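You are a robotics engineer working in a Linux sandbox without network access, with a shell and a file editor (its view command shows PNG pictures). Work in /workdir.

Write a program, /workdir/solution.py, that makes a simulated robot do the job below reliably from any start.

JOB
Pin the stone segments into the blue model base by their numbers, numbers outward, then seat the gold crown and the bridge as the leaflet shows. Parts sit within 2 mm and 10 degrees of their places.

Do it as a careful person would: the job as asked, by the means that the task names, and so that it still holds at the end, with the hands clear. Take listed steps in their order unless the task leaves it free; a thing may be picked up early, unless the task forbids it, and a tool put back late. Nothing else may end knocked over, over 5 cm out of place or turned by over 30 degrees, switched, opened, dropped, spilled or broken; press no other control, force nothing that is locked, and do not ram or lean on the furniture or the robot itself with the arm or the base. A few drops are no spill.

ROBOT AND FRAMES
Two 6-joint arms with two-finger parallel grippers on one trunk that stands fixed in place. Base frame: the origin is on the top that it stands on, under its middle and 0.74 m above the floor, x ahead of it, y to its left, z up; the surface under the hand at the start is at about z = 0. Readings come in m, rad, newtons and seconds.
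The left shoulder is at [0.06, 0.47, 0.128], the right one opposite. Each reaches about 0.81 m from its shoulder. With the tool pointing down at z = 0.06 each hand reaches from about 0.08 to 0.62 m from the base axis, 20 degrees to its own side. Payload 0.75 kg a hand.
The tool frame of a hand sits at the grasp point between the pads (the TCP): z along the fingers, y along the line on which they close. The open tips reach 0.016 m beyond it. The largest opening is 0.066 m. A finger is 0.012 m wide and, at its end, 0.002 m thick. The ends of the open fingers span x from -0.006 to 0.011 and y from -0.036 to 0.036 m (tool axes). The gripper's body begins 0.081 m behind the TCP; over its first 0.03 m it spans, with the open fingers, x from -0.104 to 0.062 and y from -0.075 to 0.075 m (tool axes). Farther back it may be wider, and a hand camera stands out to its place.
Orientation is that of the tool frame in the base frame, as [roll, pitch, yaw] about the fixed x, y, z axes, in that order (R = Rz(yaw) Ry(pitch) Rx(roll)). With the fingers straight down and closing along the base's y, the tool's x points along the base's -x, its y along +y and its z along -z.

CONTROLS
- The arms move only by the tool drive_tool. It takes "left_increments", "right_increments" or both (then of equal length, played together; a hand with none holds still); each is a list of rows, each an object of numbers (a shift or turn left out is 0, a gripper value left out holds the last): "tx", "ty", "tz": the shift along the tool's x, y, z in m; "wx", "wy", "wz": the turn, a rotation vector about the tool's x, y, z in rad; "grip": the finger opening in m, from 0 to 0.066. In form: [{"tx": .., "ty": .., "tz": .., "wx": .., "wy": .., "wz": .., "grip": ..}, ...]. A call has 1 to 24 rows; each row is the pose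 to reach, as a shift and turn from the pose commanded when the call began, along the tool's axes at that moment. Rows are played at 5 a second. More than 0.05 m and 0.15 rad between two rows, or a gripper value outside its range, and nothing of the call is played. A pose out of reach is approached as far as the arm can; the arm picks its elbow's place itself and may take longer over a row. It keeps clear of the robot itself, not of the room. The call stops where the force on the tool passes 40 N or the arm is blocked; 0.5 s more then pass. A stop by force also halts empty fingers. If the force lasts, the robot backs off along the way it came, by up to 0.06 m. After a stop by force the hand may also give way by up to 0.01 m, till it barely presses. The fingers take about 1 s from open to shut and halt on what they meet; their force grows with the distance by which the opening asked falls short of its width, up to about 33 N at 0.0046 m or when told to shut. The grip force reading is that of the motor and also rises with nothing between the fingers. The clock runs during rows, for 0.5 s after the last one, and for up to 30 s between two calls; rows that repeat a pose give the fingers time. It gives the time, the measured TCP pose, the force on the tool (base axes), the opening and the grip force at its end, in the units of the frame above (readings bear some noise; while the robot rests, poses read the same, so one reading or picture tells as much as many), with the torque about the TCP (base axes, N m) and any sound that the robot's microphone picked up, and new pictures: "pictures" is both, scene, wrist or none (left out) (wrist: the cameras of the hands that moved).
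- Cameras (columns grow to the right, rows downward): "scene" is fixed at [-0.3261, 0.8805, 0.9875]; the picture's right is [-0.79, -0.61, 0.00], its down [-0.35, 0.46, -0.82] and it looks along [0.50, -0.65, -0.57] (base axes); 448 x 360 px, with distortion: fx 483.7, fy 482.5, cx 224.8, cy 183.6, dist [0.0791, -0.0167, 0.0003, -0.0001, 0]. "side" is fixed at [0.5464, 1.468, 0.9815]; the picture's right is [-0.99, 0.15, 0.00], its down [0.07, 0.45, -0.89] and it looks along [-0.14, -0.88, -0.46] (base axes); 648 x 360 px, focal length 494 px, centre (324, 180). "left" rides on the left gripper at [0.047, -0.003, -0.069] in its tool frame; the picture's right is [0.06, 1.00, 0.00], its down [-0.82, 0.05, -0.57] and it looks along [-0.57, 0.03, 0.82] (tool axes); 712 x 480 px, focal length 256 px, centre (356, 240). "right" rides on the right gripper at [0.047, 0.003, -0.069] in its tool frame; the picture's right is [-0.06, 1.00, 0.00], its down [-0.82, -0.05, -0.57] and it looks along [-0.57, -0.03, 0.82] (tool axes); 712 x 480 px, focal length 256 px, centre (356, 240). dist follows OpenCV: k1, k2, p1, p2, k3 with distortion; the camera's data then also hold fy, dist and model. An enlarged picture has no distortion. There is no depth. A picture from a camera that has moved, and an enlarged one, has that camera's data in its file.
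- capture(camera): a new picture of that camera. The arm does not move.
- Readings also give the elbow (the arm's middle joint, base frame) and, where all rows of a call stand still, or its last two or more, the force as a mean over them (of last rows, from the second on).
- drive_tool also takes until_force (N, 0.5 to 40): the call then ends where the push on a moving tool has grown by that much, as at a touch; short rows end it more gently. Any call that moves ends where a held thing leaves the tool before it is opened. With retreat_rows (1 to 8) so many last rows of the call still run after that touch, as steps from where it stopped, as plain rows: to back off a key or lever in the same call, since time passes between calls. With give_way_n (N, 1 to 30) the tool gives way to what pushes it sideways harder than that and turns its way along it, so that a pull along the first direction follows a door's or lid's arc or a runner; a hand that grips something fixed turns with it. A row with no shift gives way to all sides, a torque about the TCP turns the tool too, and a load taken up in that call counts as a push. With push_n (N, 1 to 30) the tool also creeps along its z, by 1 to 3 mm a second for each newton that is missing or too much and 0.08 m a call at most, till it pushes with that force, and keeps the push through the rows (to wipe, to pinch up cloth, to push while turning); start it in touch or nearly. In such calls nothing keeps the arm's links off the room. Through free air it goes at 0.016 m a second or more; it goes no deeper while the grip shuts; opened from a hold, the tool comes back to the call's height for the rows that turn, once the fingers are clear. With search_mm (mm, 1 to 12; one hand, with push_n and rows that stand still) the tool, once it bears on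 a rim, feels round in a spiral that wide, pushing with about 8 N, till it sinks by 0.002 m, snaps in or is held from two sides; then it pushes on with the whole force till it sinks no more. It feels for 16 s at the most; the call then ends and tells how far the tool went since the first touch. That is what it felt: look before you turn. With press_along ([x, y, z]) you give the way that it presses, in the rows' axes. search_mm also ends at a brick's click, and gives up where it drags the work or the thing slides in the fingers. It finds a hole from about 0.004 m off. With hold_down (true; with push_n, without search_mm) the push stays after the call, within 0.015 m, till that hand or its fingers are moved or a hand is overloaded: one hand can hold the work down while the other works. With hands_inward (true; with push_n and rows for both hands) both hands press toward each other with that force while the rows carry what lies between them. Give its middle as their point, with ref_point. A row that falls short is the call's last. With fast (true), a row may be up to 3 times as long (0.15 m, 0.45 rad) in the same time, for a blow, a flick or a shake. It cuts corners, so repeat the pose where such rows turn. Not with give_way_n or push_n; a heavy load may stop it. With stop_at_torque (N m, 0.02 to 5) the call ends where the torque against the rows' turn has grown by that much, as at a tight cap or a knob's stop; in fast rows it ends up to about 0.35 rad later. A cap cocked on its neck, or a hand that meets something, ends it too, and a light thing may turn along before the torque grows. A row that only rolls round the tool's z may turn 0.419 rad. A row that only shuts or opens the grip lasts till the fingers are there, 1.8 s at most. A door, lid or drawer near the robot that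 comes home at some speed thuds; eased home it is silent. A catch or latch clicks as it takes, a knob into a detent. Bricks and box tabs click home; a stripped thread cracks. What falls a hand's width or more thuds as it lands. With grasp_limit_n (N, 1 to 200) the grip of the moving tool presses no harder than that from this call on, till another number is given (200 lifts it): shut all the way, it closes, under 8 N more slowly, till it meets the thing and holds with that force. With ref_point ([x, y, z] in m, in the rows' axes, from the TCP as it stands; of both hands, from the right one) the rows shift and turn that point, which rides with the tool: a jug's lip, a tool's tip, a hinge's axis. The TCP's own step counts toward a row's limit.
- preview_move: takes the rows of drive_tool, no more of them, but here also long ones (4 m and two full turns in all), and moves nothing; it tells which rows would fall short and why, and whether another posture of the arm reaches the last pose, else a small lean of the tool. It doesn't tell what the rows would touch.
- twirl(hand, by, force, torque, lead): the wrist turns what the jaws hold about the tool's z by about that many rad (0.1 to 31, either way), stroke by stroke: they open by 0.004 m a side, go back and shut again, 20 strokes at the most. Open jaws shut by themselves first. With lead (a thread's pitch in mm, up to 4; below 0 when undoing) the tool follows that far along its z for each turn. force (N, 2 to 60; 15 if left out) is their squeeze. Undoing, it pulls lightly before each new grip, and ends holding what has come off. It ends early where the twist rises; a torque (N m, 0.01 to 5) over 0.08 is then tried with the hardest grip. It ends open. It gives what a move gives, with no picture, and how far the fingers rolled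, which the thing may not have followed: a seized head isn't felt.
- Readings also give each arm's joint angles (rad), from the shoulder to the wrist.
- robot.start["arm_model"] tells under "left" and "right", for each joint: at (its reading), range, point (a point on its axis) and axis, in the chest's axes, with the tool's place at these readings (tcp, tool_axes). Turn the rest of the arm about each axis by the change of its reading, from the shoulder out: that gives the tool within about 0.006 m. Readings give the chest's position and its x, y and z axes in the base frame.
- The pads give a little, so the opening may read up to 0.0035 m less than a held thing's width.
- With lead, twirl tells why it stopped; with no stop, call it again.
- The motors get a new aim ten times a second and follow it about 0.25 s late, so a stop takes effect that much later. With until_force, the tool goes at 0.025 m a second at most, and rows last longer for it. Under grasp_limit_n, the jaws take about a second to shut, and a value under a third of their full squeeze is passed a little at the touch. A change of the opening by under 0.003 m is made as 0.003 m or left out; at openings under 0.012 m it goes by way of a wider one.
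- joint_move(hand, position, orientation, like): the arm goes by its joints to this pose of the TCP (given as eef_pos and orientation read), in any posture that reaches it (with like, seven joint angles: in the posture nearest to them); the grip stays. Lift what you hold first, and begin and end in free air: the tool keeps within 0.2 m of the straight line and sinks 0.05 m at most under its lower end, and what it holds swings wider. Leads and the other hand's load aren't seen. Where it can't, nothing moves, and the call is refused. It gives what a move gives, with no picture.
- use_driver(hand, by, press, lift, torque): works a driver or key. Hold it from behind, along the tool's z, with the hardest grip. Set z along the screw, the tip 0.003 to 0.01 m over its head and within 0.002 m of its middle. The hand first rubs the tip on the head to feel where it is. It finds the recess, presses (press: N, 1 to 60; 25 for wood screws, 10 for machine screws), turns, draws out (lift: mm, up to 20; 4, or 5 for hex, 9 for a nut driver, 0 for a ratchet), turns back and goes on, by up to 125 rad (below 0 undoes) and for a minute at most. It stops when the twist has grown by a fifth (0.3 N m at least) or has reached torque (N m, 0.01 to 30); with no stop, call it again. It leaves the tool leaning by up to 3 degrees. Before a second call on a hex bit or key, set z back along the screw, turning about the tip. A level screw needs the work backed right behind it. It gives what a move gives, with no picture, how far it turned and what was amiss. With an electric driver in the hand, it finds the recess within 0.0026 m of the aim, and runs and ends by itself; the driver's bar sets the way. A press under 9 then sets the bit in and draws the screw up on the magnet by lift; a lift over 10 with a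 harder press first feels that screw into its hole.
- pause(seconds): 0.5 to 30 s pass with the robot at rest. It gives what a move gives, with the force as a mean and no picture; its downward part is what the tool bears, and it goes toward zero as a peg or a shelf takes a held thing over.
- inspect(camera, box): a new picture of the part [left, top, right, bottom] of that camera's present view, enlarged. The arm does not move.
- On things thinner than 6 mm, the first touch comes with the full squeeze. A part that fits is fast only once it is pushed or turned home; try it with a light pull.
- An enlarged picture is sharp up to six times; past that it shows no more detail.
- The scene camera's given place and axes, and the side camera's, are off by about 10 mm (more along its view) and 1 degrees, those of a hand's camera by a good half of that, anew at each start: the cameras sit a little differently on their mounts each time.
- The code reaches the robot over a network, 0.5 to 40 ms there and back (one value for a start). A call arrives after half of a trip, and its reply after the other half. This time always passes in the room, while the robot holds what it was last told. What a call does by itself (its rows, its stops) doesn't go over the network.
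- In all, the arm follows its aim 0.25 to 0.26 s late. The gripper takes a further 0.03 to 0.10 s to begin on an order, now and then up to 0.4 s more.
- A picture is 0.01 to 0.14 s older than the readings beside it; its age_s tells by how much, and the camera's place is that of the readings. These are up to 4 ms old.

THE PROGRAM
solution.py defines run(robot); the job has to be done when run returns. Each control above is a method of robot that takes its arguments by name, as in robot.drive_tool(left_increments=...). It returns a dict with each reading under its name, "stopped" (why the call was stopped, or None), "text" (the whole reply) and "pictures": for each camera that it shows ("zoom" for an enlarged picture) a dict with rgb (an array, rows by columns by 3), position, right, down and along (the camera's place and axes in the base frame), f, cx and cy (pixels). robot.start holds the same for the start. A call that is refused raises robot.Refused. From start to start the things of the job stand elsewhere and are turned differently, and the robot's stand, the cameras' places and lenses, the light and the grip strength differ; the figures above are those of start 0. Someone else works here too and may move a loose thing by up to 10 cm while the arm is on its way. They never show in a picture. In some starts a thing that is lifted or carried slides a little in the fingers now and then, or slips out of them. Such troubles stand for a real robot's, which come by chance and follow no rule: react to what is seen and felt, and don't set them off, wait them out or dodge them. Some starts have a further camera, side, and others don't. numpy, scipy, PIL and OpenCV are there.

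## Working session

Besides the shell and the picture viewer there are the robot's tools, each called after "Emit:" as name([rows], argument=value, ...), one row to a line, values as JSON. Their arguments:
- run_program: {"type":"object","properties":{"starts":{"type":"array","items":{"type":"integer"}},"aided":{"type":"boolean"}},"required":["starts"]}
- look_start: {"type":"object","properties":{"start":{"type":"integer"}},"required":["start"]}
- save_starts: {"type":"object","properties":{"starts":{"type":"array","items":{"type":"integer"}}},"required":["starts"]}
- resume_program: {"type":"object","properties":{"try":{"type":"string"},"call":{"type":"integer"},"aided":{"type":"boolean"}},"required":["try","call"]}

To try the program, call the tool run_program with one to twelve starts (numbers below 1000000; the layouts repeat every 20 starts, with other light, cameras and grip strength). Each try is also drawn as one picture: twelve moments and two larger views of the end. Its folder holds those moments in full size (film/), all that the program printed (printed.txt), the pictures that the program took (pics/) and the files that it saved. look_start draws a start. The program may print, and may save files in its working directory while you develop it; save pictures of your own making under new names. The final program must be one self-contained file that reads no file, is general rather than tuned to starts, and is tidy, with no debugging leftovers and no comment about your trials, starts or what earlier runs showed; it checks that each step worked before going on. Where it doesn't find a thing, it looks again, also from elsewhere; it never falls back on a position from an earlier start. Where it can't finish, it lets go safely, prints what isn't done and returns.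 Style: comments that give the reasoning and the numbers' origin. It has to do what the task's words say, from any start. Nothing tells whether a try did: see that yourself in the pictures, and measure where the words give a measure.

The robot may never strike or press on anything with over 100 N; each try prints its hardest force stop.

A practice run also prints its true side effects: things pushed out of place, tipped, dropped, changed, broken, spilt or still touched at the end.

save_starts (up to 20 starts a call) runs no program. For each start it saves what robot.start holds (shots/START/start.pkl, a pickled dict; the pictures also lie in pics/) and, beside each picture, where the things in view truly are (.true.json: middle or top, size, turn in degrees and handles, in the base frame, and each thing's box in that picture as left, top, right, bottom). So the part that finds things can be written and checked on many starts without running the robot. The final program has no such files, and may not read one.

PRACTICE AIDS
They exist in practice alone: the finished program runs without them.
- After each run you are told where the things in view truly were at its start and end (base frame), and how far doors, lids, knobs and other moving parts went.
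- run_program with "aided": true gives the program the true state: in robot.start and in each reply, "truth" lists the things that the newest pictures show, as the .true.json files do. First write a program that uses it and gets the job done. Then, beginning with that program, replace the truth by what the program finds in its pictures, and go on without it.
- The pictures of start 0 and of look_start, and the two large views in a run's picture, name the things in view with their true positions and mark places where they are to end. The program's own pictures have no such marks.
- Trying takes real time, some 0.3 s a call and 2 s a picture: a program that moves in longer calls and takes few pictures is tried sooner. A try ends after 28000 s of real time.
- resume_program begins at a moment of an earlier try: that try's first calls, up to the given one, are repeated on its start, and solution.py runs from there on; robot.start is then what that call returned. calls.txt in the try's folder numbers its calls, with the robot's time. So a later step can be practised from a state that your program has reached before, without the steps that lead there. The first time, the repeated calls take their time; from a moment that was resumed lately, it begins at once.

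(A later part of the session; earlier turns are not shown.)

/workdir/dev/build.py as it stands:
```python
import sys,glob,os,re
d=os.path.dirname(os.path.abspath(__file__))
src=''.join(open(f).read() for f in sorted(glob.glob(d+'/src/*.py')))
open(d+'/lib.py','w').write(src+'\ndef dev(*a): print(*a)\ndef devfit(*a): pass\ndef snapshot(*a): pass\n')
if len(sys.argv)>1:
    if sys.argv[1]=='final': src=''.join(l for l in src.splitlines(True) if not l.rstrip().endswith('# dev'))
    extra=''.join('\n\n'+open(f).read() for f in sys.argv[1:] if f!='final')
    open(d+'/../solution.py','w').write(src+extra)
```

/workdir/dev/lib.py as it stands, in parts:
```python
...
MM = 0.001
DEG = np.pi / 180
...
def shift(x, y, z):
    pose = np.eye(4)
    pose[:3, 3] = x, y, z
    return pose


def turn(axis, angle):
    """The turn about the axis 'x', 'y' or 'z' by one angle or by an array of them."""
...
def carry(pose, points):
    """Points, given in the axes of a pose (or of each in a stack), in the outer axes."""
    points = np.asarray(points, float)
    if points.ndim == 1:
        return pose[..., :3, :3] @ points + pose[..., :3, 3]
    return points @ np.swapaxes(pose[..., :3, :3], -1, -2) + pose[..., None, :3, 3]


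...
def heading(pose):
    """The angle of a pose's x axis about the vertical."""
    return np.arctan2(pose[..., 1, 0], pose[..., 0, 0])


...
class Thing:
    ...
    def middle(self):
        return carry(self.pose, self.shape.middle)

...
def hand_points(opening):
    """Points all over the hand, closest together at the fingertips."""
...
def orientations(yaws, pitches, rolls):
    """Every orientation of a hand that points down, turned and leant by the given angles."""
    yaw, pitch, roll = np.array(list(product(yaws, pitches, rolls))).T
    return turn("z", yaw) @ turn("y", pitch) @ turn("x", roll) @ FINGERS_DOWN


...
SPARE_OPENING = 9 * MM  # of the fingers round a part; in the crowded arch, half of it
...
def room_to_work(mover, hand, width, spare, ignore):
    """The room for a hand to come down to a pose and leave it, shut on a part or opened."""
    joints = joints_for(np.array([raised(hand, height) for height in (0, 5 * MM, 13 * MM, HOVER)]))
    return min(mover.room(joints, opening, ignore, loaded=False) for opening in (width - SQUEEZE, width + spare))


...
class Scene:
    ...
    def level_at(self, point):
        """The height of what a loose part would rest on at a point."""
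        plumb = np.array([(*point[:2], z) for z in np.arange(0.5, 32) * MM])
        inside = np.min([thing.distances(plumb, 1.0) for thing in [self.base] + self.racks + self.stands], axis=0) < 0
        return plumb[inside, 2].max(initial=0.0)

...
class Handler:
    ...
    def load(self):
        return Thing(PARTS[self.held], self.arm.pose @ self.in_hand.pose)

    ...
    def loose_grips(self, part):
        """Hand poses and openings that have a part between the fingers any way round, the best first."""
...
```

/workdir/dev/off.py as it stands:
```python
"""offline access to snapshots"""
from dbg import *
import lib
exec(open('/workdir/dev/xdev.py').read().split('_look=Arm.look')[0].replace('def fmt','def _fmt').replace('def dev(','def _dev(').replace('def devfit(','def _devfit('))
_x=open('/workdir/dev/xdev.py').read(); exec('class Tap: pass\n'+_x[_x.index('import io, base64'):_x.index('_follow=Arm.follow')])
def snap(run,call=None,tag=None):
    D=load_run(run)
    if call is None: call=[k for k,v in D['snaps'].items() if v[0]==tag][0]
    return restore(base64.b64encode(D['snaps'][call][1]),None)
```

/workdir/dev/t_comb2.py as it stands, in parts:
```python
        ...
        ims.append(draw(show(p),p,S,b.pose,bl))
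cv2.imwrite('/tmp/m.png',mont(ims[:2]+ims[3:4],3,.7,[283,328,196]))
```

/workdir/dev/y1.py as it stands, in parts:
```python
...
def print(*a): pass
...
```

Emit:
run_program(starts=[100,102,104,106,108,109,111,112,115,117], aided=false)

```text
start 100: the program ran to its end; ended at 1167 s after 883 calls; force stops 0; side effects: none; picture: runs/031_start100/film.png
truly, at the start (base frame, m): blue model base middle [0.337, -0.216, 0.015], turned 28.0 degrees; molar segment middle [0.186, -0.31, 0.004], turned 135.0 degrees; crown die middle [0.149, -0.121, 0.005], turned -75.0 degrees; three-tooth segment middle [0.143, 0.006, 0.018], turned -173.0 degrees; left incisor segment middle [0.226, -0.14, 0.018], turned 178.0 degrees; right incisor segment middle [0.224, -0.262, 0.018], turned -103.0 degrees; canine segment middle [0.359, -0.405, 0.018], turned -76.0 degrees; premolar die middle [0.282, 0.071, 0.003], turned -34.0 degrees; gap segment middle [0.412, -0.336, 0.005], turned 123.0 degrees; bridge die middle [0.226, 0.036, 0.005], turned 141.0 degrees; porcelain bridge middle [0.365, -0.029, 0.026], turned -91.0 degrees; incisal pin middle [0.44, 0.512, 0.049], turned -90.0 degrees; green upper model middle [0.343, 0.505, 0.014], turned -90.0 degrees; post rack middle [0.439, 0.56, 0.012], turned -90.0 degrees; articulator frame middle [0.307, 0.375, 0.011], turned -90.0 degrees; white mounting plate middle [0.349, 0.6, 0.015], turned -90.0 degrees
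truly, at the end (base frame, m): blue model base middle [0.337, -0.216, 0.015], turned 28.0 degrees; molar segment middle [0.306, -0.214, 0.036], turned -57.0 degrees; crown die middle [0.312, -0.223, 0.035], turned -52.0 degrees; three-tooth segment middle [0.325, -0.234, 0.037], turned -34.0 degrees; left incisor segment middle [0.34, -0.238, 0.037], turned 7.0 degrees; right incisor segment middle [0.354, -0.232, 0.037], turned 49.0 degrees; canine segment middle [0.359, -0.219, 0.037], turned 86.0 degrees; premolar die middle [0.359, -0.208, 0.035], turned 98.0 degrees; gap segment middle [0.357, -0.199, 0.032], turned 107.0 degrees; bridge die middle [0.353, -0.19, 0.035], turned 113.0 degrees; gold crown middle [0.312, -0.223, 0.05], turned 128.0 degrees; porcelain bridge middle [0.356, -0.198, 0.05], turned 107.0 degrees; incisal pin middle [0.44, 0.512, 0.049], turned -90.0 degrees; green upper model middle [0.343, 0.505, 0.014], turned -90.0 degrees; die rack middle [0.267, -0.396, 0.009], turned -89.0 degrees; post rack middle [0.439, 0.56, 0.012], turned -90.0 degrees
Looking again (part crown): it does not go in.
Looking again (part crown): it does not go in.
Looking again (part crown): it has been set down for a new grip.
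All nine segments, the crown and the bridge are seated.

start 102: the program ran to its end; ended at 1081 s after 792 calls; force stops 0; side effects: none; picture: runs/031_start102/film.png
truly, at the start (base frame, m): blue model base middle [0.317, -0.273, 0.015], turned -98.0 degrees; molar segment middle [0.196, -0.326, 0.004], turned 171.0 degrees; crown die middle [0.341, -0.399, 0.005], turned 41.0 degrees; three-tooth segment middle [0.292, -0.012, 0.011], turned -63.0 degrees; left incisor segment middle [0.205, -0.291, 0.018], turned -55.0 degrees; right incisor segment middle [0.138, -0.275, 0.018], turned -175.0 degrees; canine segment middle [0.39, -0.398, 0.018], turned -146.0 degrees; premolar die middle [0.085, -0.111, 0.003], turned 60.0 degrees; gap segment middle [0.081, -0.34, 0.005], turned 79.0 degrees; bridge die middle [0.224, -0.206, 0.005], turned 164.0 degrees; gold crown middle [0.338, -0.033, 0.026], turned -79.0 degrees; porcelain bridge middle [0.348, -0.081, 0.026], turned -79.0 degrees; incisal pin middle [0.44, 0.462, 0.049], turned -90.0 degrees; green upper model middle [0.343, 0.455, 0.014], turned -90.0 degrees; post rack middle [0.439, 0.51, 0.012], turned -90.0 degrees; leaflet middle [0.567, -0.317, 0.133], turned -104.0 degrees
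truly, at the end (base frame, m): blue model base middle [0.317, -0.273, 0.015], turned -98.0 degrees; molar segment middle [0.336, -0.249, 0.036], turned 173.0 degrees; crown die middle [0.326, -0.249, 0.035], turned -177.0 degrees; three-tooth segment middle [0.31, -0.252, 0.037], turned -160.0 degrees; left incisor segment middle [0.297, -0.263, 0.037], turned -120.0 degrees; right incisor segment middle [0.294, -0.277, 0.037], turned -78.0 degrees; canine segment middle [0.301, -0.289, 0.037], turned -40.0 degrees; premolar die middle [0.31, -0.296, 0.035], turned -28.0 degrees; gap segment middle [0.319, -0.299, 0.032], turned -19.0 degrees; bridge die middle [0.328, -0.302, 0.035], turned -12.0 degrees; gold crown middle [0.326, -0.248, 0.05], turned -177.0 degrees; porcelain bridge middle [0.32, -0.299, 0.05], turned -20.0 degrees; incisal pin middle [0.44, 0.462, 0.049], turned -90.0 degrees; die rack middle [0.267, -0.446, 0.009], turned -89.0 degrees; green upper model middle [0.343, 0.455, 0.014], turned -90.0 degrees; crown stand middle [0.343, -0.06, 0.013], turned -79.0 degrees
Looking again (part 2): it has not been found.
All nine segments, the crown and the bridge are seated.

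start 104: the program ran to its end; ended at 1042 s after 770 calls; force stops 0; side effects: none; picture: runs/031_start104/film.png
truly, at the start (base frame, m): blue model base middle [0.278, -0.218, 0.015], turned -96.0 degrees; molar segment middle [0.146, -0.235, 0.004], turned -152.0 degrees; crown die middle [0.151, -0.336, 0.005], turned -95.0 degrees; three-tooth segment middle [0.145, -0.023, 0.018], turned 87.0 degrees; left incisor segment middle [0.17, -0.177, 0.018], turned 61.0 degrees; right incisor segment middle [0.274, -0.342, 0.018], turned 174.0 degrees; canine segment middle [0.311, -0.392, 0.018], turned 115.0 degrees; premolar die middle [0.393, -0.126, 0.003], turned -68.0 degrees; gap segment middle [0.186, -0.385, 0.005], turned 90.0 degrees; bridge die middle [0.386, -0.18, 0.005], turned -80.0 degrees; porcelain bridge middle [0.31, -0.066, 0.026], turned -90.0 degrees; incisal pin middle [0.39, 0.512, 0.049], turned -90.0 degrees; leaflet middle [0.558, 0.375, 0.133], turned -90.0 degrees; post rack middle [0.389, 0.56, 0.012], turned -90.0 degrees; green upper model middle [0.293, 0.505, 0.014], turned -90.0 degrees; leaflet middle [0.546, -0.322, 0.133], turned -90.0 degrees
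truly, at the end (base frame, m): blue model base middle [0.278, -0.218, 0.015], turned -96.0 degrees; molar segment middle [0.297, -0.193, 0.036], turned 178.0 degrees; crown die middle [0.287, -0.193, 0.035], turned -175.0 degrees; three-tooth segment middle [0.27, -0.197, 0.037], turned -155.0 degrees; left incisor segment middle [0.257, -0.207, 0.037], turned -118.0 degrees; right incisor segment middle [0.255, -0.222, 0.037], turned -77.0 degrees; canine segment middle [0.263, -0.234, 0.037], turned -40.0 degrees; premolar die middle [0.272, -0.24, 0.035], turned -26.0 degrees; gap segment middle [0.28, -0.243, 0.032], turned -18.0 degrees; bridge die middle [0.29, -0.245, 0.035], turned -11.0 degrees; gold crown middle [0.286, -0.193, 0.05], turned -175.0 degrees; porcelain bridge middle [0.282, -0.243, 0.05], turned -18.0 degrees; incisal pin middle [0.39, 0.512, 0.049], turned -90.0 degrees; die rack middle [0.218, -0.395, 0.009], turned -89.0 degrees; leaflet middle [0.558, 0.375, 0.133], turned -90.0 degrees; leaflet middle [0.546, -0.322, 0.133], turned -90.0 degrees
All nine segments, the crown and the bridge are seated.

start 106: the program ran to its end; ended at 1004 s after 737 calls; force stops 0; side effects: none; picture: runs/031_start106/film.png
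truly, at the start (base frame, m): blue model base middle [0.321, -0.204, 0.015], turned -87.0 degrees; molar segment middle [0.392, -0.385, 0.004], turned 115.0 degrees; crown die middle [0.218, -0.26, 0.005], turned -140.0 degrees; three-tooth segment middle [0.162, -0.076, 0.018], turned -131.0 degrees; left incisor segment middle [0.129, -0.252, 0.018], turned -48.0 degrees; right incisor segment middle [0.105, -0.321, 0.018], turned 142.0 degrees; canine segment middle [0.441, -0.427, 0.018], turned 102.0 degrees; premolar die middle [0.381, -0.055, 0.003], turned 80.0 degrees; gap segment middle [0.333, -0.31, 0.005], turned -109.0 degrees; bridge die middle [0.347, -0.008, 0.005], turned -15.0 degrees; gold crown middle [0.439, -0.108, 0.026], turned -90.0 degrees; porcelain bridge middle [0.44, -0.158, 0.026], turned -90.0 degrees; incisal pin middle [0.44, 0.512, 0.049], turned -90.0 degrees; green upper model middle [0.343, 0.505, 0.014], turned -90.0 degrees; post rack middle [0.439, 0.56, 0.012], turned -90.0 degrees; die rack middle [0.269, -0.395, 0.009], turned -90.0 degrees
truly, at the end (base frame, m): blue model base middle [0.321, -0.204, 0.015], turned -87.0 degrees; molar segment middle [0.335, -0.177, 0.036], turned -172.0 degrees; crown die middle [0.325, -0.178, 0.035], turned -166.0 degrees; three-tooth segment middle [0.31, -0.185, 0.037], turned -149.0 degrees; left incisor segment middle [0.299, -0.198, 0.037], turned -109.0 degrees; right incisor segment middle [0.299, -0.212, 0.037], turned -66.0 degrees; canine segment middle [0.309, -0.222, 0.037], turned -30.0 degrees; premolar die middle [0.32, -0.227, 0.035], turned -17.0 degrees; gap segment middle [0.328, -0.229, 0.032], turned -8.0 degrees; bridge die middle [0.338, -0.229, 0.035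], turned -1.0 degrees; gold crown middle [0.325, -0.178, 0.05], turned -166.0 degrees; porcelain bridge middle [0.33, -0.228, 0.05], turned -8.0 degrees; incisal pin middle [0.44, 0.512, 0.049], turned -90.0 degrees; die rack middle [0.267, -0.395, 0.009], turned -90.0 degrees; green upper model middle [0.343, 0.505, 0.014], turned -90.0 degrees; crown stand middle [0.438, -0.136, 0.013], turned -91.0 degrees
Looking again (part 9): something is no longer in its place.
All nine segments, the crown and the bridge are seated.

start 108: the program ran to its end; ended at 1278 s after 1000 calls; force stops 0; side effects: none; picture: runs/031_start108/film.png
truly, at the start (base frame, m): blue model base middle [0.21, -0.206, 0.015], turned 175.0 degrees; molar segment middle [0.081, -0.291, 0.004], turned 77.0 degrees; crown die middle [0.29, -0.357, 0.005], turned -9.0 degrees; three-tooth segment middle [0.266, -0.024, 0.018], turned 124.0 degrees; left incisor segment middle [0.169, -0.115, 0.018], turned -66.0 degrees; right incisor segment middle [0.219, -0.327, 0.025], turned -90.0 degrees; canine segment middle [0.279, -0.445, 0.018], turned 131.0 degrees; premolar die middle [0.328, 0.023, 0.003], turned -76.0 degrees; gap segment middle [0.297, -0.3, 0.005], turned 136.0 degrees; bridge die middle [0.14, -0.043, 0.005], turned 103.0 degrees; gold crown middle [0.374, -0.079, 0.026], turned -99.0 degrees; porcelain bridge middle [0.367, -0.128, 0.026], turned -99.0 degrees; incisal pin middle [0.39, 0.512, 0.049], turned -90.0 degrees; post rack middle [0.389, 0.56, 0.012], turned -90.0 degrees; green upper model middle [0.293, 0.505, 0.014], turned -90.0 degrees; leaflet middle [0.558, 0.375, 0.133], turned -90.0 degrees
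truly, at the end (base frame, m): blue model base middle [0.21, -0.206, 0.015], turned 175.0 degrees; molar segment middle [0.235, -0.224, 0.036], turned 89.0 degrees; crown die middle [0.234, -0.214, 0.035], turned 95.0 degrees; three-tooth segment middle [0.23, -0.198, 0.037], turned 113.0 degrees; left incisor segment middle [0.22, -0.185, 0.037], turned 153.0 degrees; right incisor segment middle [0.205, -0.184, 0.037], turned -166.0 degrees; canine segment middle [0.193, -0.191, 0.037], turned -128.0 degrees; premolar die middle [0.187, -0.201, 0.035], turned -114.0 degrees; gap segment middle [0.184, -0.209, 0.032], turned -106.0 degrees; bridge die middle [0.182, -0.219, 0.035], turned -99.0 degrees; gold crown middle [0.235, -0.214, 0.05], turned 95.0 degrees; porcelain bridge middle [0.184, -0.211, 0.05], turned -106.0 degrees; incisal pin middle [0.39, 0.512, 0.049], turned -90.0 degrees; post rack middle [0.389, 0.56, 0.012], turned -90.0 degrees; die rack middle [0.219, -0.395, 0.009], turned -90.0 degrees; green upper model middle [0.293, 0.505, 0.014], turned -90.0 degrees
Planning anew for part 7: it has slid in the fingers.
Planning anew for part 7: it has slid in the fingers.
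Planning anew for part 7: it has slid in the fingers.
Planning anew for part 7: it has slid in the fingers.
Planning anew for part 7: it has slid in the fingers.
Planning anew for part 7: it has slid in the fingers.
All nine segments, the crown and the bridge are seated.

start 109: the program ran to its end; ended at 1084 s after 822 calls; force stops 0; side effects: none; picture: runs/031_start109/film.png
truly, at the start (base frame, m): blue model base middle [0.301, -0.218, 0.015], turned -88.0 degrees; molar segment middle [0.427, -0.362, 0.004], turned 9.0 degrees; crown die middle [0.197, -0.211, 0.005], turned 87.0 degrees; three-tooth segment middle [0.312, -0.081, 0.018], turned 117.0 degrees; left incisor segment middle [0.195, -0.046, 0.018], turned -166.0 degrees; right incisor segment middle [0.224, -0.305, 0.018], turned -177.0 degrees; canine segment middle [0.395, -0.284, 0.018], turned -26.0 degrees; premolar die middle [0.37, -0.13, 0.003], turned -82.0 degrees; gap segment middle [0.182, -0.413, 0.005], turned -151.0 degrees; bridge die middle [0.403, -0.216, 0.005], turned -40.0 degrees; gold crown middle [0.404, -0.002, 0.026], turned -108.0 degrees; porcelain bridge middle [0.389, -0.049, 0.026], turned -108.0 degrees; die rack middle [0.269, -0.035, 0.009], turned -90.0 degrees; crown stand middle [0.395, -0.029, 0.013], turned -108.0 degrees; purple bite record middle [0.25, 0.14, 0.004], turned -90.0 degrees; upper arm middle [0.375, 0.16, 0.008], turned -90.0 degrees
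truly, at the end (base frame, m): blue model base middle [0.301, -0.218, 0.015], turned -88.0 degrees; molar segment middle [0.316, -0.191, 0.036], turned -174.0 degrees; crown die middle [0.306, -0.193, 0.035], turned -167.0 degrees; three-tooth segment middle [0.29, -0.199, 0.037], turned -151.0 degrees; left incisor segment middle [0.279, -0.211, 0.037], turned -110.0 degrees; right incisor segment middle [0.279, -0.226, 0.037], turned -68.0 degrees; canine segment middle [0.288, -0.236, 0.037], turned -31.0 degrees; premolar die middle [0.299, -0.241, 0.035], turned -18.0 degrees; gap segment middle [0.307, -0.243, 0.032], turned -10.0 degrees; bridge die middle [0.317, -0.244, 0.035], turned -2.0 degrees; gold crown middle [0.306, -0.193, 0.05], turned 13.0 degrees; porcelain bridge middle [0.309, -0.242, 0.05], turned -9.0 degrees; die rack middle [0.269, -0.394, 0.009], turned -90.0 degrees; articulator frame middle [0.307, 0.375, 0.011], turned -90.0 degrees; green upper model middle [0.343, 0.505, 0.014], turned -90.0 degrees; incisal pin middle [0.44, 0.512, 0.049], turned -90.0 degrees
Looking again (part 9): it has not been found.
Looking again (part bridge): it does not go in.
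All nine segments, the crown and the bridge are seated.

start 111: the program ran to its end; ended at 1011 s after 857 calls; force stops 1, the hardest at 41 N; side effects: none; picture: runs/031_start111/film.png
truly, at the start (base frame, m): blue model base middle [0.327, -0.259, 0.015], turned -65.0 degrees; molar segment middle [0.193, -0.436, 0.004], turned 151.0 degrees; crown die middle [0.358, -0.436, 0.005], turned -86.0 degrees; three-tooth segment middle [0.199, -0.095, 0.018], turned -108.0 degrees; left incisor segment middle [0.156, -0.2, 0.018], turned -78.0 degrees; right incisor segment middle [0.152, -0.345, 0.018], turned 37.0 degrees; canine segment middle [0.218, -0.392, 0.018], turned -87.0 degrees; premolar die middle [0.212, -0.189, 0.003], turned 12.0 degrees; gap segment middle [0.107, -0.325, 0.005], turned 68.0 degrees; bridge die middle [0.156, -0.018, 0.005], turned -43.0 degrees; porcelain bridge middle [0.422, -0.087, 0.026], turned -68.0 degrees; incisal pin middle [0.44, 0.462, 0.049], turned -90.0 degrees; green upper model middle [0.343, 0.455, 0.014], turned -90.0 degrees; post rack middle [0.439, 0.51, 0.012], turned -90.0 degrees; white mounting plate middle [0.349, 0.55, 0.015], turned -90.0 degrees; black mounting plate middle [0.249, 0.45, 0.006], turned -90.0 degrees
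truly, at the end (base frame, m): blue model base middle [0.327, -0.259, 0.015], turned -65.0 degrees; molar segment middle [0.33, -0.229, 0.036], turned -150.0 degrees; crown die middle [0.321, -0.234, 0.035], turned -143.0 degrees; three-tooth segment middle [0.309, -0.246, 0.037], turned -127.0 degrees; left incisor segment middle [0.304, -0.262, 0.037], turned -86.0 degrees; right incisor segment middle [0.31, -0.275, 0.037], turned -45.0 degrees; canine segment middle [0.322, -0.281, 0.037], turned -8.0 degrees; premolar die middle [0.333, -0.281, 0.035], turned 5.0 degrees; gap segment middle [0.342, -0.28, 0.032], turned 14.0 degrees; bridge die middle [0.352, -0.277, 0.035], turned 21.0 degrees; gold crown middle [0.321, -0.234, 0.05], turned -143.0 degrees; porcelain bridge middle [0.343, -0.279, 0.05], turned 13.0 degrees; incisal pin middle [0.44, 0.462, 0.049], turned -90.0 degrees; green upper model middle [0.343, 0.455, 0.014], turned -90.0 degrees; post rack middle [0.439, 0.51, 0.012], turned -90.0 degrees; white mounting plate middle [0.349, 0.55, 0.015], turned -90.0 degrees
Looking again (part 9): stopped in row 4 (right hand): the force on the tool passed its limit at 41 N (the readings are from after the stop); the commanded pose is now the measured one.
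Planning anew for part 9: it has slid in the fingers.
All nine segments, the crown and the bridge are seated.

start 112: the program ran to its end; ended at 1169 s after 889 calls; force stops 0; side effects: none; picture: runs/031_start112/film.png
truly, at the start (base frame, m): blue model base middle [0.249, -0.21, 0.015], turned -90.0 degrees; molar segment middle [0.286, -0.294, 0.004], turned -100.0 degrees; crown die middle [0.297, -0.383, 0.005], turned 111.0 degrees; three-tooth segment middle [0.085, 0.014, 0.018], turned 45.0 degrees; left incisor segment middle [0.022, -0.173, 0.018], turned 82.0 degrees; right incisor segment middle [0.15, -0.296, 0.018], turned 165.0 degrees; canine segment middle [0.28, -0.331, 0.018], turned 104.0 degrees; premolar die middle [0.464, -0.094, 0.003], turned -175.0 degrees; gap segment middle [0.099, -0.306, 0.005], turned -26.0 degrees; bridge die middle [0.35, -0.247, 0.005], turned 26.0 degrees; porcelain bridge middle [0.321, -0.022, 0.026], turned -82.0 degrees; incisal pin middle [0.39, 0.512, 0.049], turned -90.0 degrees; leaflet middle [0.558, 0.375, 0.133], turned -90.0 degrees; post rack middle [0.389, 0.56, 0.012], turned -90.0 degrees; leaflet middle [0.516, -0.349, 0.133], turned -92.0 degrees; green upper model middle [0.293, 0.505, 0.014], turned -90.0 degrees
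truly, at the end (base frame, m): blue model base middle [0.249, -0.21, 0.015], turned -90.0 degrees; molar segment middle [0.265, -0.183, 0.036], turned -176.0 degrees; crown die middle [0.255, -0.185, 0.035], turned -169.0 degrees; three-tooth segment middle [0.24, -0.19, 0.037], turned -153.0 degrees; left incisor segment middle [0.227, -0.202, 0.037], turned -112.0 degrees; right incisor segment middle [0.227, -0.217, 0.037], turned -70.0 degrees; canine segment middle [0.236, -0.228, 0.037], turned -33.0 degrees; premolar die middle [0.546, -0.083, 0.003], turned 175.0 degrees; gap segment middle [0.254, -0.235, 0.032], turned -11.0 degrees; bridge die middle [0.264, -0.237, 0.035], turned -5.0 degrees; gold crown middle [0.255, -0.185, 0.05], turned -171.0 degrees; porcelain bridge middle [0.321, -0.022, 0.026], turned -82.0 degrees; incisal pin middle [0.39, 0.512, 0.049], turned -90.0 degrees; die rack middle [0.217, -0.396, 0.009], turned -88.0 degrees; leaflet middle [0.516, -0.349, 0.133], turned -92.0 degrees; leaflet middle [0.558, 0.375, 0.133], turned -90.0 degrees
Looking again (part 7): something is no longer in its place.
Looking again (part 7): there is no way to take it to its place.
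Looking again (part 7): there is no way to take it to its place.
Looking again (part 7): there is no way to take it to its place.
Looking again (part 7): there is no way to take it to its place.
Looking again (part 7): there is no way to take it to its place.
Looking again (part 7): there is no way to take it to its place.
Looking again (part 7): there is no way to take it to its place.
Looking again (part 7): there is no way to take it to its place.
Looking again (part 7): there is no way to take it to its place.
Not done: seating 7, bridge.

start 115: the program ran to its end; ended at 907 s after 711 calls; force stops 0; side effects: none; picture: runs/031_start115/film.png
truly, at the start (base frame, m): blue model base middle [0.232, -0.218, 0.015], turned -180.0 degrees; molar segment middle [0.146, -0.32, 0.004], turned 96.0 degrees; crown die middle [0.064, -0.221, 0.005], turned 4.0 degrees; three-tooth segment middle [0.113, 0.053, 0.018], turned -38.0 degrees; left incisor segment middle [0.297, 0.005, 0.018], turned 124.0 degrees; right incisor segment middle [0.303, -0.33, 0.018], turned -145.0 degrees; canine segment middle [0.285, -0.466, 0.018], turned -148.0 degrees; premolar die middle [0.129, -0.155, 0.003], turned 4.0 degrees; gap segment middle [0.156, -0.359, 0.005], turned 174.0 degrees; bridge die middle [0.347, 0.001, 0.005], turned -166.0 degrees; gold crown middle [0.327, -0.065, 0.026], turned -65.0 degrees; porcelain bridge middle [0.348, -0.11, 0.026], turned -65.0 degrees; incisal pin middle [0.39, 0.512, 0.049], turned -90.0 degrees; post rack middle [0.389, 0.56, 0.012], turned -90.0 degrees; green upper model middle [0.293, 0.505, 0.014], turned -90.0 degrees; leaflet middle [0.558, 0.375, 0.133], turned -90.0 degrees
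truly, at the end (base frame, m): blue model base middle [0.232, -0.218, 0.015], turned -180.0 degrees; molar segment middle [0.259, -0.234, 0.036], turned 94.0 degrees; crown die middle [0.257, -0.224, 0.035], turned 101.0 degrees; three-tooth segment middle [0.251, -0.208, 0.037], turned 121.0 degrees; left incisor segment middle [0.239, -0.196, 0.037], turned 158.0 degrees; right incisor segment middle [0.225, -0.196, 0.037], turned -161.0 degrees; canine segment middle [0.214, -0.204, 0.037], turned -124.0 degrees; premolar die middle [0.209, -0.215, 0.035], turned -110.0 degrees; gap segment middle [0.206, -0.223, 0.032], turned -101.0 degrees; bridge die middle [0.205, -0.233, 0.035], turned -94.0 degrees; gold crown middle [0.258, -0.224, 0.05], turned 100.0 degrees; porcelain bridge middle [0.207, -0.225, 0.05], turned -101.0 degrees; incisal pin middle [0.39, 0.512, 0.049], turned -90.0 degrees; post rack middle [0.389, 0.56, 0.012], turned -90.0 degrees; green upper model middle [0.293, 0.505, 0.014], turned -90.0 degrees; leaflet middle [0.558, 0.375, 0.133], turned -90.0 degrees
All nine segments, the crown and the bridge are seated.

start 117: the program ran to its end; ended at 1016 s after 744 calls; force stops 0; side effects: none; picture: runs/031_start117/film.png
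truly, at the start (base frame, m): blue model base middle [0.232, -0.194, 0.015], turned -89.0 degrees; molar segment middle [0.174, -0.285, 0.004], turned 109.0 degrees; crown die middle [0.373, -0.282, 0.005], turned 24.0 degrees; three-tooth segment middle [0.228, 0.084, 0.018], turned 7.0 degrees; left incisor segment middle [0.138, -0.101, 0.018], turned 61.0 degrees; right incisor segment middle [0.104, -0.306, 0.018], turned 115.0 degrees; canine segment middle [0.122, -0.269, 0.018], turned 1.0 degrees; premolar die middle [0.273, -0.096, 0.003], turned -154.0 degrees; gap segment middle [0.059, -0.224, 0.005], turned -143.0 degrees; bridge die middle [0.277, -0.404, 0.005], turned -57.0 degrees; gold crown middle [0.356, -0.005, 0.026], turned -83.0 degrees; porcelain bridge middle [0.362, -0.054, 0.026], turned -83.0 degrees; incisal pin middle [0.39, 0.512, 0.049], turned -90.0 degrees; post rack middle [0.389, 0.56, 0.012], turned -90.0 degrees; leaflet middle [0.558, 0.375, 0.133], turned -90.0 degrees; green upper model middle [0.293, 0.505, 0.014], turned -90.0 degrees
truly, at the end (base frame, m): blue model base middle [0.232, -0.194, 0.015], turned -89.0 degrees; molar segment middle [0.248, -0.167, 0.036], turned -174.0 degrees; crown die middle [0.237, -0.169, 0.035], turned -168.0 degrees; three-tooth segment middle [0.222, -0.174, 0.037], turned -149.0 degrees; left incisor segment middle [0.211, -0.187, 0.037], turned -111.0 degrees; right incisor segment middle [0.21, -0.201, 0.037], turned -69.0 degrees; canine segment middle [0.22, -0.212, 0.037], turned -33.0 degrees; premolar die middle [0.23, -0.217, 0.035], turned -18.0 degrees; gap segment middle [0.238, -0.219, 0.032], turned -10.0 degrees; bridge die middle [0.248, -0.22, 0.035], turned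 -3.0 degrees; gold crown middle [0.237, -0.169, 0.05], turned -168.0 degrees; porcelain bridge middle [0.24, -0.219, 0.05], turned -10.0 degrees; incisal pin middle [0.39, 0.512, 0.049], turned -90.0 degrees; post rack middle [0.389, 0.56, 0.012], turned -90.0 degrees; die rack middle [0.219, -0.395, 0.009], turned -90.0 degrees; leaflet middle [0.558, 0.375, 0.133], turned -90.0 degrees
All nine segments, the crown and the bridge are seated.
```

```bash
cd /workdir
head -c 1200 runs/031_start112/calls.txt; echo; wc runs/031_start112/calls.txt; ls runs/031_start112 runs/031_start112/film; ls runs/031_start112/pics | wc -l
```

```text
1 0.8 s joint_move
2 0.8 s preview_move
3 2.5 s drive_tool
4 2.5 s capture
5 4.5 s drive_tool
6 4.5 s inspect
7 6.0 s drive_tool
8 6.0 s inspect
9 7.5 s drive_tool
10 7.5 s preview_move
11 10.2 s drive_tool
12 10.2 s inspect
13 10.4 s preview_move
14 13.7 s drive_tool
15 13.7 s inspect
16 14.0 s preview_move
17 19.3 s drive_tool
18 19.4 s inspect
19 19.8 s preview_move
20 23.1 s drive_tool
21 23.1 s inspect
22 23.6 s preview_move
23 26.5 s drive_tool
24 26.5 s inspect
25 26.8 s preview_move
26 29.1 s drive_tool
27 29.1 s capture
28 29.1 s preview_move
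29 31.7 s drive_tool
30 31.7 s capture
31 31.7 s preview_move
32 34.0 s drive_tool
33 34.1 s capture
34 34.1 s preview_move
35 36.1 s drive_tool
36 36.1 s capture
37 36.1 s preview_move
38 38.3 s drive_tool
39 38.3 s capture
40 38.9 s preview_move
41 41.6 s drive_tool
42 41.6 s inspect
43 43.6 s preview_move
44 46.5 s drive_tool
45 46.5 s inspect
46 46.9 s preview_move
47 51.4 s drive_tool
48 51.4 s inspect
49 55.2 s preview_move
50 60.1 s drive_tool
51 60.1 s inspect
52 61.7 s preview_move
53 66.8 s drive_tool
54 66.8 s inspect
55 69.5 s preview_move
56 74.9 s drive_tool
57 77.3 s drive_tool
58 77.3 s inspect
59 77.9 s preview_move
6
  889  3556 20126 runs/031_start112/calls.txt
runs/031_start112:
calls.txt
film
film.png
pics
printed.txt
solution.py

runs/031_start112/film:
00_0s.png
01_38s.png
02_83s.png
03_129s.png
04_190s.png
05_266s.png
06_428s.png
07_589s.png
08_769s.png
09_899s.png
10_1049s.png
11_1169s.png
498
```

View /workdir/runs/031_start112/film.png

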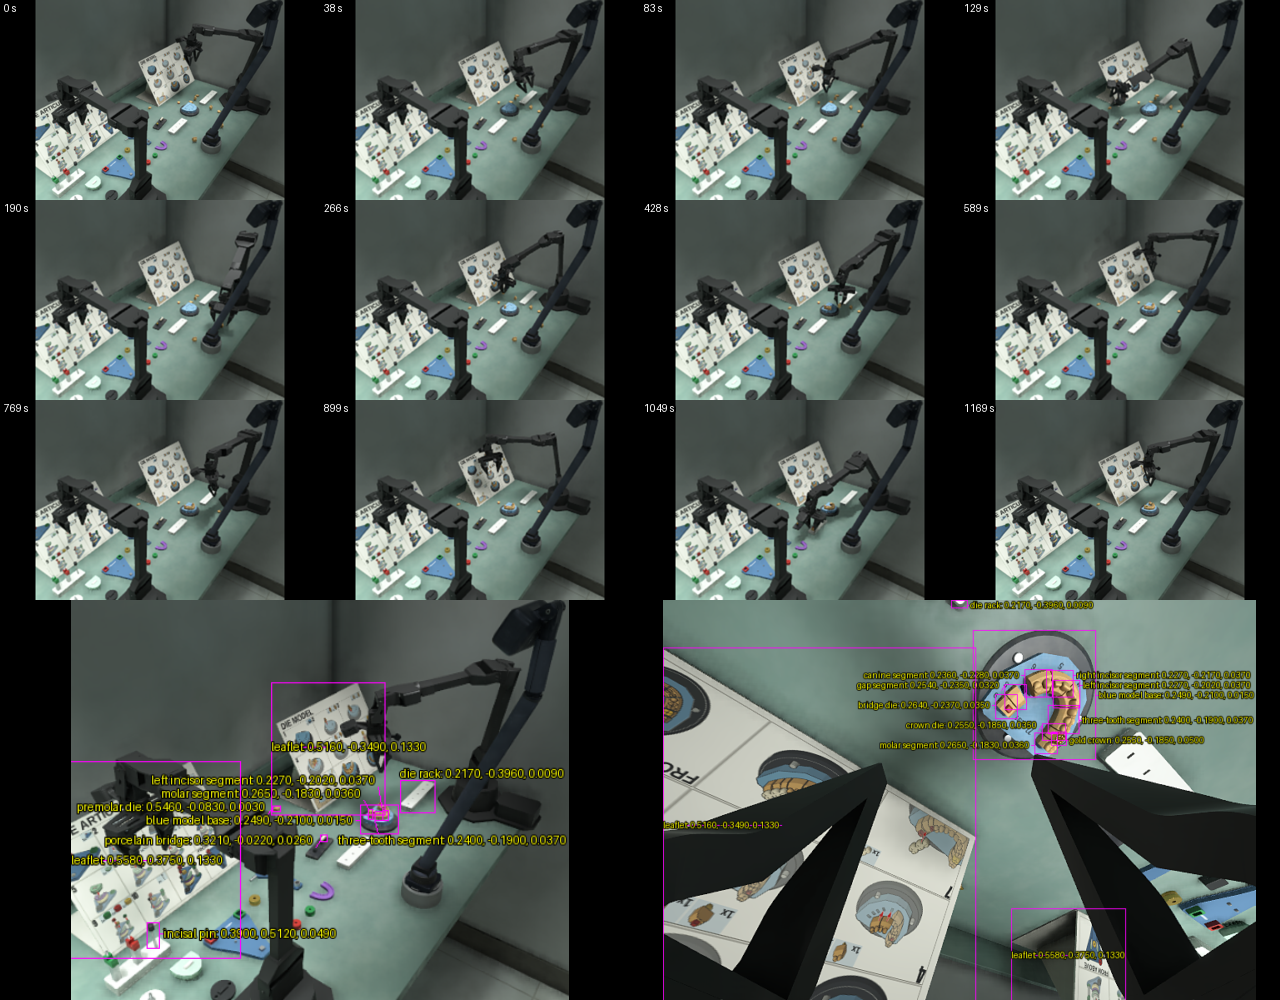

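```bash
cd /workdir/dev && sed -n '/    def loose_grips/,/    def press/p' src/n_handling.py | grep -v "# dev$"; sed -n '/^def room_to_work/,/^@dataclass/p' src/l_planning.py; sed -n '/^def orientations/,/^class/p' src/h_room.py; sed -n '/    def possible/,/    def lowest/p' src/h_room.py; awk '$2>540 && $2<720' ../runs/031_start112/calls.txt | awk '{printf "%s:%s:%s ", $1,$2,substr($4,1,3)}'
```

```text
    def loose_grips(self, part):
        """Hand poses and openings that have a part between the fingers any way round, the best first."""
        corners, found = carry(part.pose, part.shape.corners), []
        body = carry(part.pose, part.shape.lofts[0].corners).mean(0)
        for pose in orientations(np.arange(24) * 15 * DEG, np.arange(-3, 4) * 14 * DEG, (0,)):
            across = (corners - body) @ pose[:3, 1]
            hand = carry(pose, hand_points(0.0))
            pads = hand[hand[:, 2] < hand[:, 2].min() + 6 * MM].mean(0)
            pose[:3, 3] = body - pads + pose[:3, 1] * (across.min() + across.max()) / 2
            pose[2, 3] = self.scene.level_at(body) - hand[:, 2].min() + 0.7 * MM
            room = room_to_work(self.mover, pose, np.ptp(across), SPARE_OPENING, [part])
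            if room > -MM:
                cost = (pose[2, 2] + np.ptp(across) / (20 * MM) - min(room, 0) / MM
                        + self.mover.failures_near(joints_for(pose)))
                found.append((cost, pose, np.ptp(across) + SPARE_OPENING))
        return [way[1:] for way in sorted(found, key=lambda way: way[0])]

    def drag(self, name):
        """Slides a part toward the open table. A loose pinch will do for that, in which it may also turn."""
        arm, mover, part = self.arm, self.mover, self.scene.parts[name]
        corners = carry(part.pose, part.shape.corners)
        others = [thing for thing in self.scene.things + OWN_PARTS if thing is not part]
        toward = HUB[:3, 3] - part.middle
        angles = np.arctan2(toward[1], toward[0]) + np.array([0, 30, -30, 60, -60, 100, -100]) * DEG
        for length, (pose, opening), angle in product((0.06, 0.03, 0.0), self.loose_grips(part)[:12], angles):
            way = np.array([shift(along * np.cos(angle), along * np.sin(angle), 2 * MM)
                            for along in np.linspace(0, length, 9)])
            rooms = clearances(carry(way, corners), others).min(1)
            if rooms.min() >= min(rooms[0], 0) and mover.room(joints_for(way @ pose), opening, [part]) > -MM:
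                with suppress(NoWay):
                    arm.set_grip(opening)
                    mover.travel(raised(pose, HOVER))
                    arm.settle(raised(pose, 6 * MM), shift(*FINGER_TIP), 1.5 * MM)
                    arm.slide(raised(pose, -MM), learn=False)
                    arm.set_grip(0, grasp_limit_n=10)
                    arm.slide(way[-1] @ pose, pace=0.006, learn=False)
                    arm.set_grip(opening)
                    part.pose = way[-1] @ part.pose
                    return arm.slide(raised(way[-1] @ pose, HOVER))

    def press(self, name, depth):
def room_to_work(mover, hand, width, spare, ignore):
    """The room for a hand to come down to a pose and leave it, shut on a part or opened."""
    joints = joints_for(np.array([raised(hand, height) for height in (0, 5 * MM, 13 * MM, HOVER)]))
    return min(mover.room(joints, opening, ignore, loaded=False) for opening in (width - SQUEEZE, width + spare))


@dataclass(eq=False)
def orientations(yaws, pitches, rolls):
    """Every orientation of a hand that points down, turned and leant by the given angles."""
    yaw, pitch, roll = np.array(list(product(yaws, pitches, rolls))).T
    return turn("z", yaw) @ turn("y", pitch) @ turn("x", roll) @ FINGERS_DOWN


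TABLE_MARGIN = 3 * MM
HUB = shift(0.3, -0.27, 0.17) @ turn("z", 0.7) @ FINGERS_DOWN      # far from every joint's end, and from wall and mast


def within_limits(joints):
    return ((joints > JOINT_LOW) & (joints < JOINT_HIGH)).all(-1)


def bearing(point):
    """The direction in which a point lies from the shoulder."""
    return np.arctan2(point[1] - SHOULDER[1], point[0] - SHOULDER[0])


class Mover:
    def possible(self, joints):
        """Which postures keep the joints in range and the links off the wall."""
        links = np.stack([pose[..., 1, 3] for pose in link_poses(joints)[:3]])
        return within_limits(joints) & (links.min(0) > self.scene.wall + LINK_RADIUS)

    def note_failure(self, joints):
        self.failures = np.vstack([self.failures[-30:], joints])

    def failures_near(self, joints):
        return (abs(joints[..., None, :] - self.failures).max(-1) < 0.15).sum(-1)

    def is_allowed(self, pose, margin):
        """Whether the robot would let the hand come down to a pose, and a margin nearer to its shoulder."""
        nearer = shift(*margin * unit(SHOULDER[:2] - pose[:2, 3]), 0) @ pose
        stations = np.array([self.arm.joints, joints_for(HUB),
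                             *joints_for(np.array([shift(0, 0, 30 * MM) @ pose, nearer]))])
        path = np.vstack([np.linspace(a, b, 9)[1:] for a, b in zip(stations, stations[1:])])
        return np.isfinite(path).all() and "no clear posture" not in self.arm.preview(path)

    def room(self, joints, opening=None, ignore=(), loaded=True):
        """The least room (m) that the hand and its load have in any of these postures."""
        joints = np.atleast_2d(joints)
        if not self.possible(joints).all():
            return -1.0
        corner, _, _, tool = link_poses(joints)
        local = self.points(opening, loaded)
        points = carry(tool, local)
        along = (corner[:, :3, 3] - SHOULDER)[:, None] / UPPER_ARM
        beside = points - SHOULDER - along * ((points - SHOULDER) * along).sum(-1, keepdims=True).clip(0, UPPER_ARM)
        things = [thing for thing in OWN_PARTS + self.scene.things if thing not in ignore]
        near = np.minimum(clearances(points, things), points[..., 2] - TABLE_MARGIN) + allowance(local)
        return min(near.min(), points[..., 1].min() - self.scene.wall - 8 * MM,
                   np.linalg.norm(beside, axis=-1).min() - LINK_RADIUS - 10 * MM)

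    def points(self, opening=None, loaded=True):
        hand = hand_points(round(self.arm.opening if opening is None else opening, 3))
        return np.vstack([hand, self.arm.load]) if loaded else hand

    def lowest(self, pose):
399:544.7:dri 400:546.2:dri 401:546.2:ins 402:546.2:ins 403:548.1:dri 404:548.1:ins 405:548.2:ins 406:549.6:dri 407:550.9:dri 408:552.2:dri 409:553.6:dri 410:555.1:dri 411:556.4:dri 412:556.4:ins 413:557.6:dri 414:559.5:dri 415:559.5:pre 416:564.5:dri 417:566.0:dri 418:566.0:ins 419:566.1:ins 420:573.1:pre 421:573.1:pre 422:573.1:pre 423:573.1:pre 424:573.2:pre 425:573.2:pre 426:574.9:dri 427:575.1:pre 428:580.4:dri 429:581.5:dri 430:581.5:ins 431:583.6:dri 432:583.6:pre 433:589.0:dri 434:590.7:dri 435:592.8:dri 436:592.8:cap 437:592.9:pre 438:595.4:dri 439:595.4:cap 440:595.4:pre 441:598.0:dri 442:598.0:cap 443:598.0:pre 444:600.1:dri 445:600.1:cap 446:600.5:pre 447:602.6:dri 448:602.6:ins 449:604.1:pre 450:607.8:dri 451:607.8:ins 452:608.5:pre 453:612.2:dri 454:612.2:ins 455:615.5:dri 456:615.7:pre 457:621.2:dri 458:624.1:dri 459:624.1:cap 460:624.2:pre 461:626.5:dri 462:626.5:cap 463:626.6:pre 464:628.5:dri 465:628.5:cap 466:628.5:pre 467:630.6:dri 468:630.6:cap 469:630.9:pre 470:634.4:dri 471:634.5:ins 472:636.4:pre 473:639.9:dri 474:639.9:ins 475:640.6:pre 476:644.3:dri 477:644.3:ins 478:647.7:dri 479:647.8:pre 480:653.2:dri 481:657.3:dri 482:657.3:cap 483:657.3:pre 484:659.8:dri 485:659.8:cap 486:659.9:pre 487:662.4:dri 488:662.4:cap 489:662.4:pre 490:664.6:dri 491:664.6:cap 492:664.8:pre 493:667.0:dri 494:667.0:ins 495:669.0:pre 496:672.8:dri 497:672.8:ins 498:673.5:pre 499:676.7:dri 500:676.7:ins 501:680.0:dri 502:680.2:pre 503:685.5:dri 504:688.4:dri 505:688.4:cap 506:688.5:pre 507:691.0:dri 508:691.0:cap 509:691.0:pre 510:693.3:dri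 511:693.3:cap 512:693.4:pre 513:695.3:dri 514:695.3:cap 515:695.4:pre 516:697.5:dri 517:697.5:cap 518:697.8:pre 519:700.7:dri 520:700.7:ins 521:703.3:pre 522:707.0:dri 523:707.0:ins 524:707.8:pre 525:711.4:dri 526:711.4:ins 527:714.8:dri 528:715.2:pre 
```

```bash
cd /workdir && ls runs/031_start112/pics | grep png | awk -F_ '$1>=380 && $1<=480' | tr '\n' ' '; cat > dev/pv.py <<'EOF'
"""python3 pv.py RUN cols width name... : plain pictures of a run side by side -> /tmp/m.png"""
import sys,glob,cv2,numpy as np
run,cols,w=sys.argv[1],int(sys.argv[2]),int(sys.argv[3]); ims=[]
for n in sys.argv[4:]:
    f=sorted(glob.glob('/workdir/runs/%s/pics/%03d_*.png'%(run,int(n))))[0]; im=cv2.resize(cv2.imread(f),(w,w*480//712),interpolation=cv2.INTER_AREA)
    cv2.putText(im,n,(4,16),0,0.55,(0,255,255),1); ims.append(im)
while len(ims)%cols: ims.append(ims[0]*0)
cv2.imwrite('/tmp/m.png',np.vstack([np.hstack(ims[i:i+cols]) for i in range(0,len(ims),cols)]))
EOF
cat runs/031_start112/pics/$(ls runs/031_start112/pics | grep json | sed -n 100p)
```

```text
385_zoom.png 388_zoom.png 395_zoom.png 401_zoom.png 406_zoom.png 407_zoom.png 409_zoom.png 410_zoom.png 417_zoom.png 423_zoom.png 424_zoom.png 431_zoom.png 438_zoom.png 443_zoom.png 444_zoom.png 446_zoom.png 447_zoom.png 454_zoom.png 461_zoom.png 462_zoom.png 473_zoom.png 480_right.png {"position": [0.2269, -0.1998, 0.1392], "right": [0.9681, 0.2473, -0.041], "down": [0.2443, -0.8943, 0.3748], "along": [0.056, -0.3729, -0.9262], "f": 1446.3, "cx": 384.2, "cy": 480.0, "age_s": 0.028}
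```

```bash
cd /workdir && ls runs/031_start112/pics | grep png | awk -F_ '$1>=480 && $1<=530' | tr '\n' ' '; python3 - <<'EOF'
import json,glob,numpy as np
for f in sorted(glob.glob('/workdir/runs/031_start112/pics/*.json')):
    d=json.load(open(f))
    if 'position' not in d: continue
    p,a=np.array(d['position']),np.array(d['along']); t=-p[2]/a[2]; q=p+t*a
    if 'zoom' in f and q[0]>0.38 and q[1]>-0.16 and int(f.split('/')[-1][:3])<540: print(f[-13:],p.round(2),q.round(2))
EOF
```

```text
480_right.png 483_right.png 486_right.png 489_right.png 492_zoom.png 495_zoom.png 498_zoom.png 504_right.png 507_right.png 510_right.png 513_right.png 516_zoom.png 519_zoom.png 522_zoom.png 528_right.png 091_zoom.json [ 0.44 -0.11  0.13] [ 0.39 -0.11  0.  ]
097_zoom.json [ 0.38 -0.14  0.1 ] [0.65 0.03 0.  ]
473_zoom.json [ 0.45 -0.11  0.11] [ 0.46 -0.1   0.  ]
495_zoom.json [ 0.49 -0.09  0.11] [ 0.56 -0.02  0.  ]
498_zoom.json [ 0.48 -0.09  0.1 ] [ 0.62 -0.02  0.  ]
519_zoom.json [ 0.49 -0.1   0.11] [ 0.54 -0.01  0.  ]
522_zoom.json [ 0.49 -0.09  0.1 ] [ 0.59 -0.02 -0.  ]
```

```bash
cd /workdir && python3 dev/pv.py 031_start112 3 480 91 97 473 483 495 498; cd dev; python3 build.py; cat > t_far.py <<'EOF'
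from off import *
import lib,time
lib.dev=lambda *a: None
J=snap('029_start32',tag='install 7'); H=J.handler; H.mover.is_allowed=lambda hand,room=0: True
S=H.scene; part=S.parts[7]; print(part.middle.round(3),[ (t.pose[:3,3].round(3),t.shape.corners.min(0).round(3),t.shape.corners.max(0).round(3),round(heading(t.pose)/DEG),t.margin) for t in S.leaflets])
m=part.middle.copy(); part.pose=shift(0.546,-0.083,0)@turn('z',-10*DEG)@shift(-m[0],-m[1],0)@part.pose
print(len(H.loose_grips(part)))
corners=carry(part.pose,part.shape.corners); body=carry(part.pose,part.shape.lofts[0].corners).mean(0)
for pitch in range(-60,61,10):
  for roll in (-30,0,30):
    best=[]
    for pose in orientations(np.arange(24)*15*DEG,(pitch*DEG,),(roll*DEG,)):
        across=(corners-body)@pose[:3,1]; hand=carry(pose,hand_points(0.0)); pads=hand[hand[:,2]<hand[:,2].min()+6*MM].mean(0)
        pose[:3,3]=body-pads+pose[:3,1]*(across.min()+across.max())/2; pose[2,3]=S.level_at(body)-hand[:,2].min()+0.7*MM
        best.append(room_to_work(H.mover,pose,np.ptp(across),SPARE_OPENING,[part])/MM)
    best=np.array(best); print(pitch,roll,[(15*i,round(b,1)) for i,b in enumerate(best) if b>-30])
EOF
python3 t_far.py
```

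```text
[ 0.47 -0.1   0.  ] [(array([ 0.43, -0.35,  0.  ]), array([ 0.  , -0.21,  0.  ]), array([0.2 , 0.22, 0.27]), -2, 0.006)]
2
-60 -30 [(15, np.float64(-21.4)), (30, np.float64(-18.3)), (45, np.float64(-17.2))]
-60 0 [(0, np.float64(-26.2)), (15, np.float64(-25.5))]
-60 30 []
-50 -30 [(15, np.float64(-3.6)), (30, np.float64(-18.1))]
-50 0 [(0, np.float64(-24.7)), (330, np.float64(-0.0)), (345, np.float64(-9.0))]
-50 30 [(300, np.float64(-7.8)), (315, np.float64(-23.1))]
-40 -30 [(15, np.float64(-7.5)), (30, np.float64(-11.7)), (45, np.float64(-26.7))]
-40 0 [(0, np.float64(-25.6)), (330, np.float64(-2.2)), (345, np.float64(-15.6))]
-40 30 [(285, np.float64(-6.1)), (300, np.float64(-6.7)), (315, np.float64(-19.4))]
-30 -30 [(30, np.float64(-8.2)), (45, np.float64(-17.3)), (60, np.float64(-27.3))]
-30 0 [(0, np.float64(-25.4)), (345, np.float64(-18.7))]
-30 30 [(285, np.float64(-8.4)), (300, np.float64(-17.8))]
-20 -30 [(45, np.float64(-8.0)), (60, np.float64(-12.8)), (75, np.float64(-28.1))]
-20 0 [(0, np.float64(-25.5)), (345, np.float64(-21.9))]
-20 30 [(270, np.float64(-6.8)), (285, np.float64(-20.2))]
-10 -30 [(45, np.float64(-7.9)), (60, np.float64(-7.4)), (75, np.float64(-19.5))]
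-10 0 []
-10 30 [(255, np.float64(-6.6)), (270, np.float64(-10.9))]
0 -30 [(60, np.float64(-7.3)), (75, np.float64(-9.0)), (90, np.float64(-19.8))]
0 0 []
0 30 [(255, np.float64(-7.0)), (270, np.float64(-18.4))]
10 -30 [(75, np.float64(-6.6)), (90, np.float64(-9.8)), (105, np.float64(-22.1))]
10 0 []
10 30 [(225, np.float64(-7.9)), (255, np.float64(-6.9)), (270, np.float64(-27.9))]
20 -30 [(90, np.float64(-6.8)), (105, np.float64(-10.7)), (120, np.float64(-23.2))]
20 0 [(165, np.float64(-20.4)), (180, np.float64(-25.5))]
20 30 [(210, np.float64(-8.7)), (225, np.float64(-11.9)), (240, np.float64(-18.7))]
30 -30 [(105, np.float64(-6.7)), (120, np.float64(-12.9)), (135, np.float64(-23.2))]
30 0 [(165, np.float64(-17.3)), (180, np.float64(-25.6))]
30 30 [(210, np.float64(-9.5)), (225, np.float64(-21.8))]
40 -30 [(105, np.float64(-6.1)), (120, np.float64(-10.6)), (135, np.float64(-27.3))]
40 0 [(150, np.float64(0.0)), (165, np.float64(-14.3)), (180, np.float64(-25.6))]
40 30 [(195, np.float64(-7.5)), (210, np.float64(-15.6)), (225, np.float64(-26.7))]
50 -30 [(165, np.float64(-26.2))]
50 0 [(180, np.float64(-23.8)), (195, np.float64(-21.0)), (210, np.float64(-16.4))]
50 30 [(270, np.float64(-2.3)), (285, np.float64(-2.3)), (300, np.float64(-2.3)), (315, np.float64(-5.4)), (330, np.float64(-15.8))]
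60 -30 [(165, np.float64(-19.5)), (210, np.float64(-22.0))]
60 0 [(195, np.float64(-8.3)), (210, np.float64(-2.7)), (225, np.float64(-7.1)), (240, np.float64(-7.7))]
60 30 [(225, np.float64(-2.9)), (240, np.float64(-2.3)), (270, np.float64(-8.6)), (285, np.float64(-7.0)), (300, np.float64(-8.1)), (315, np.float64(-16.7))]
```

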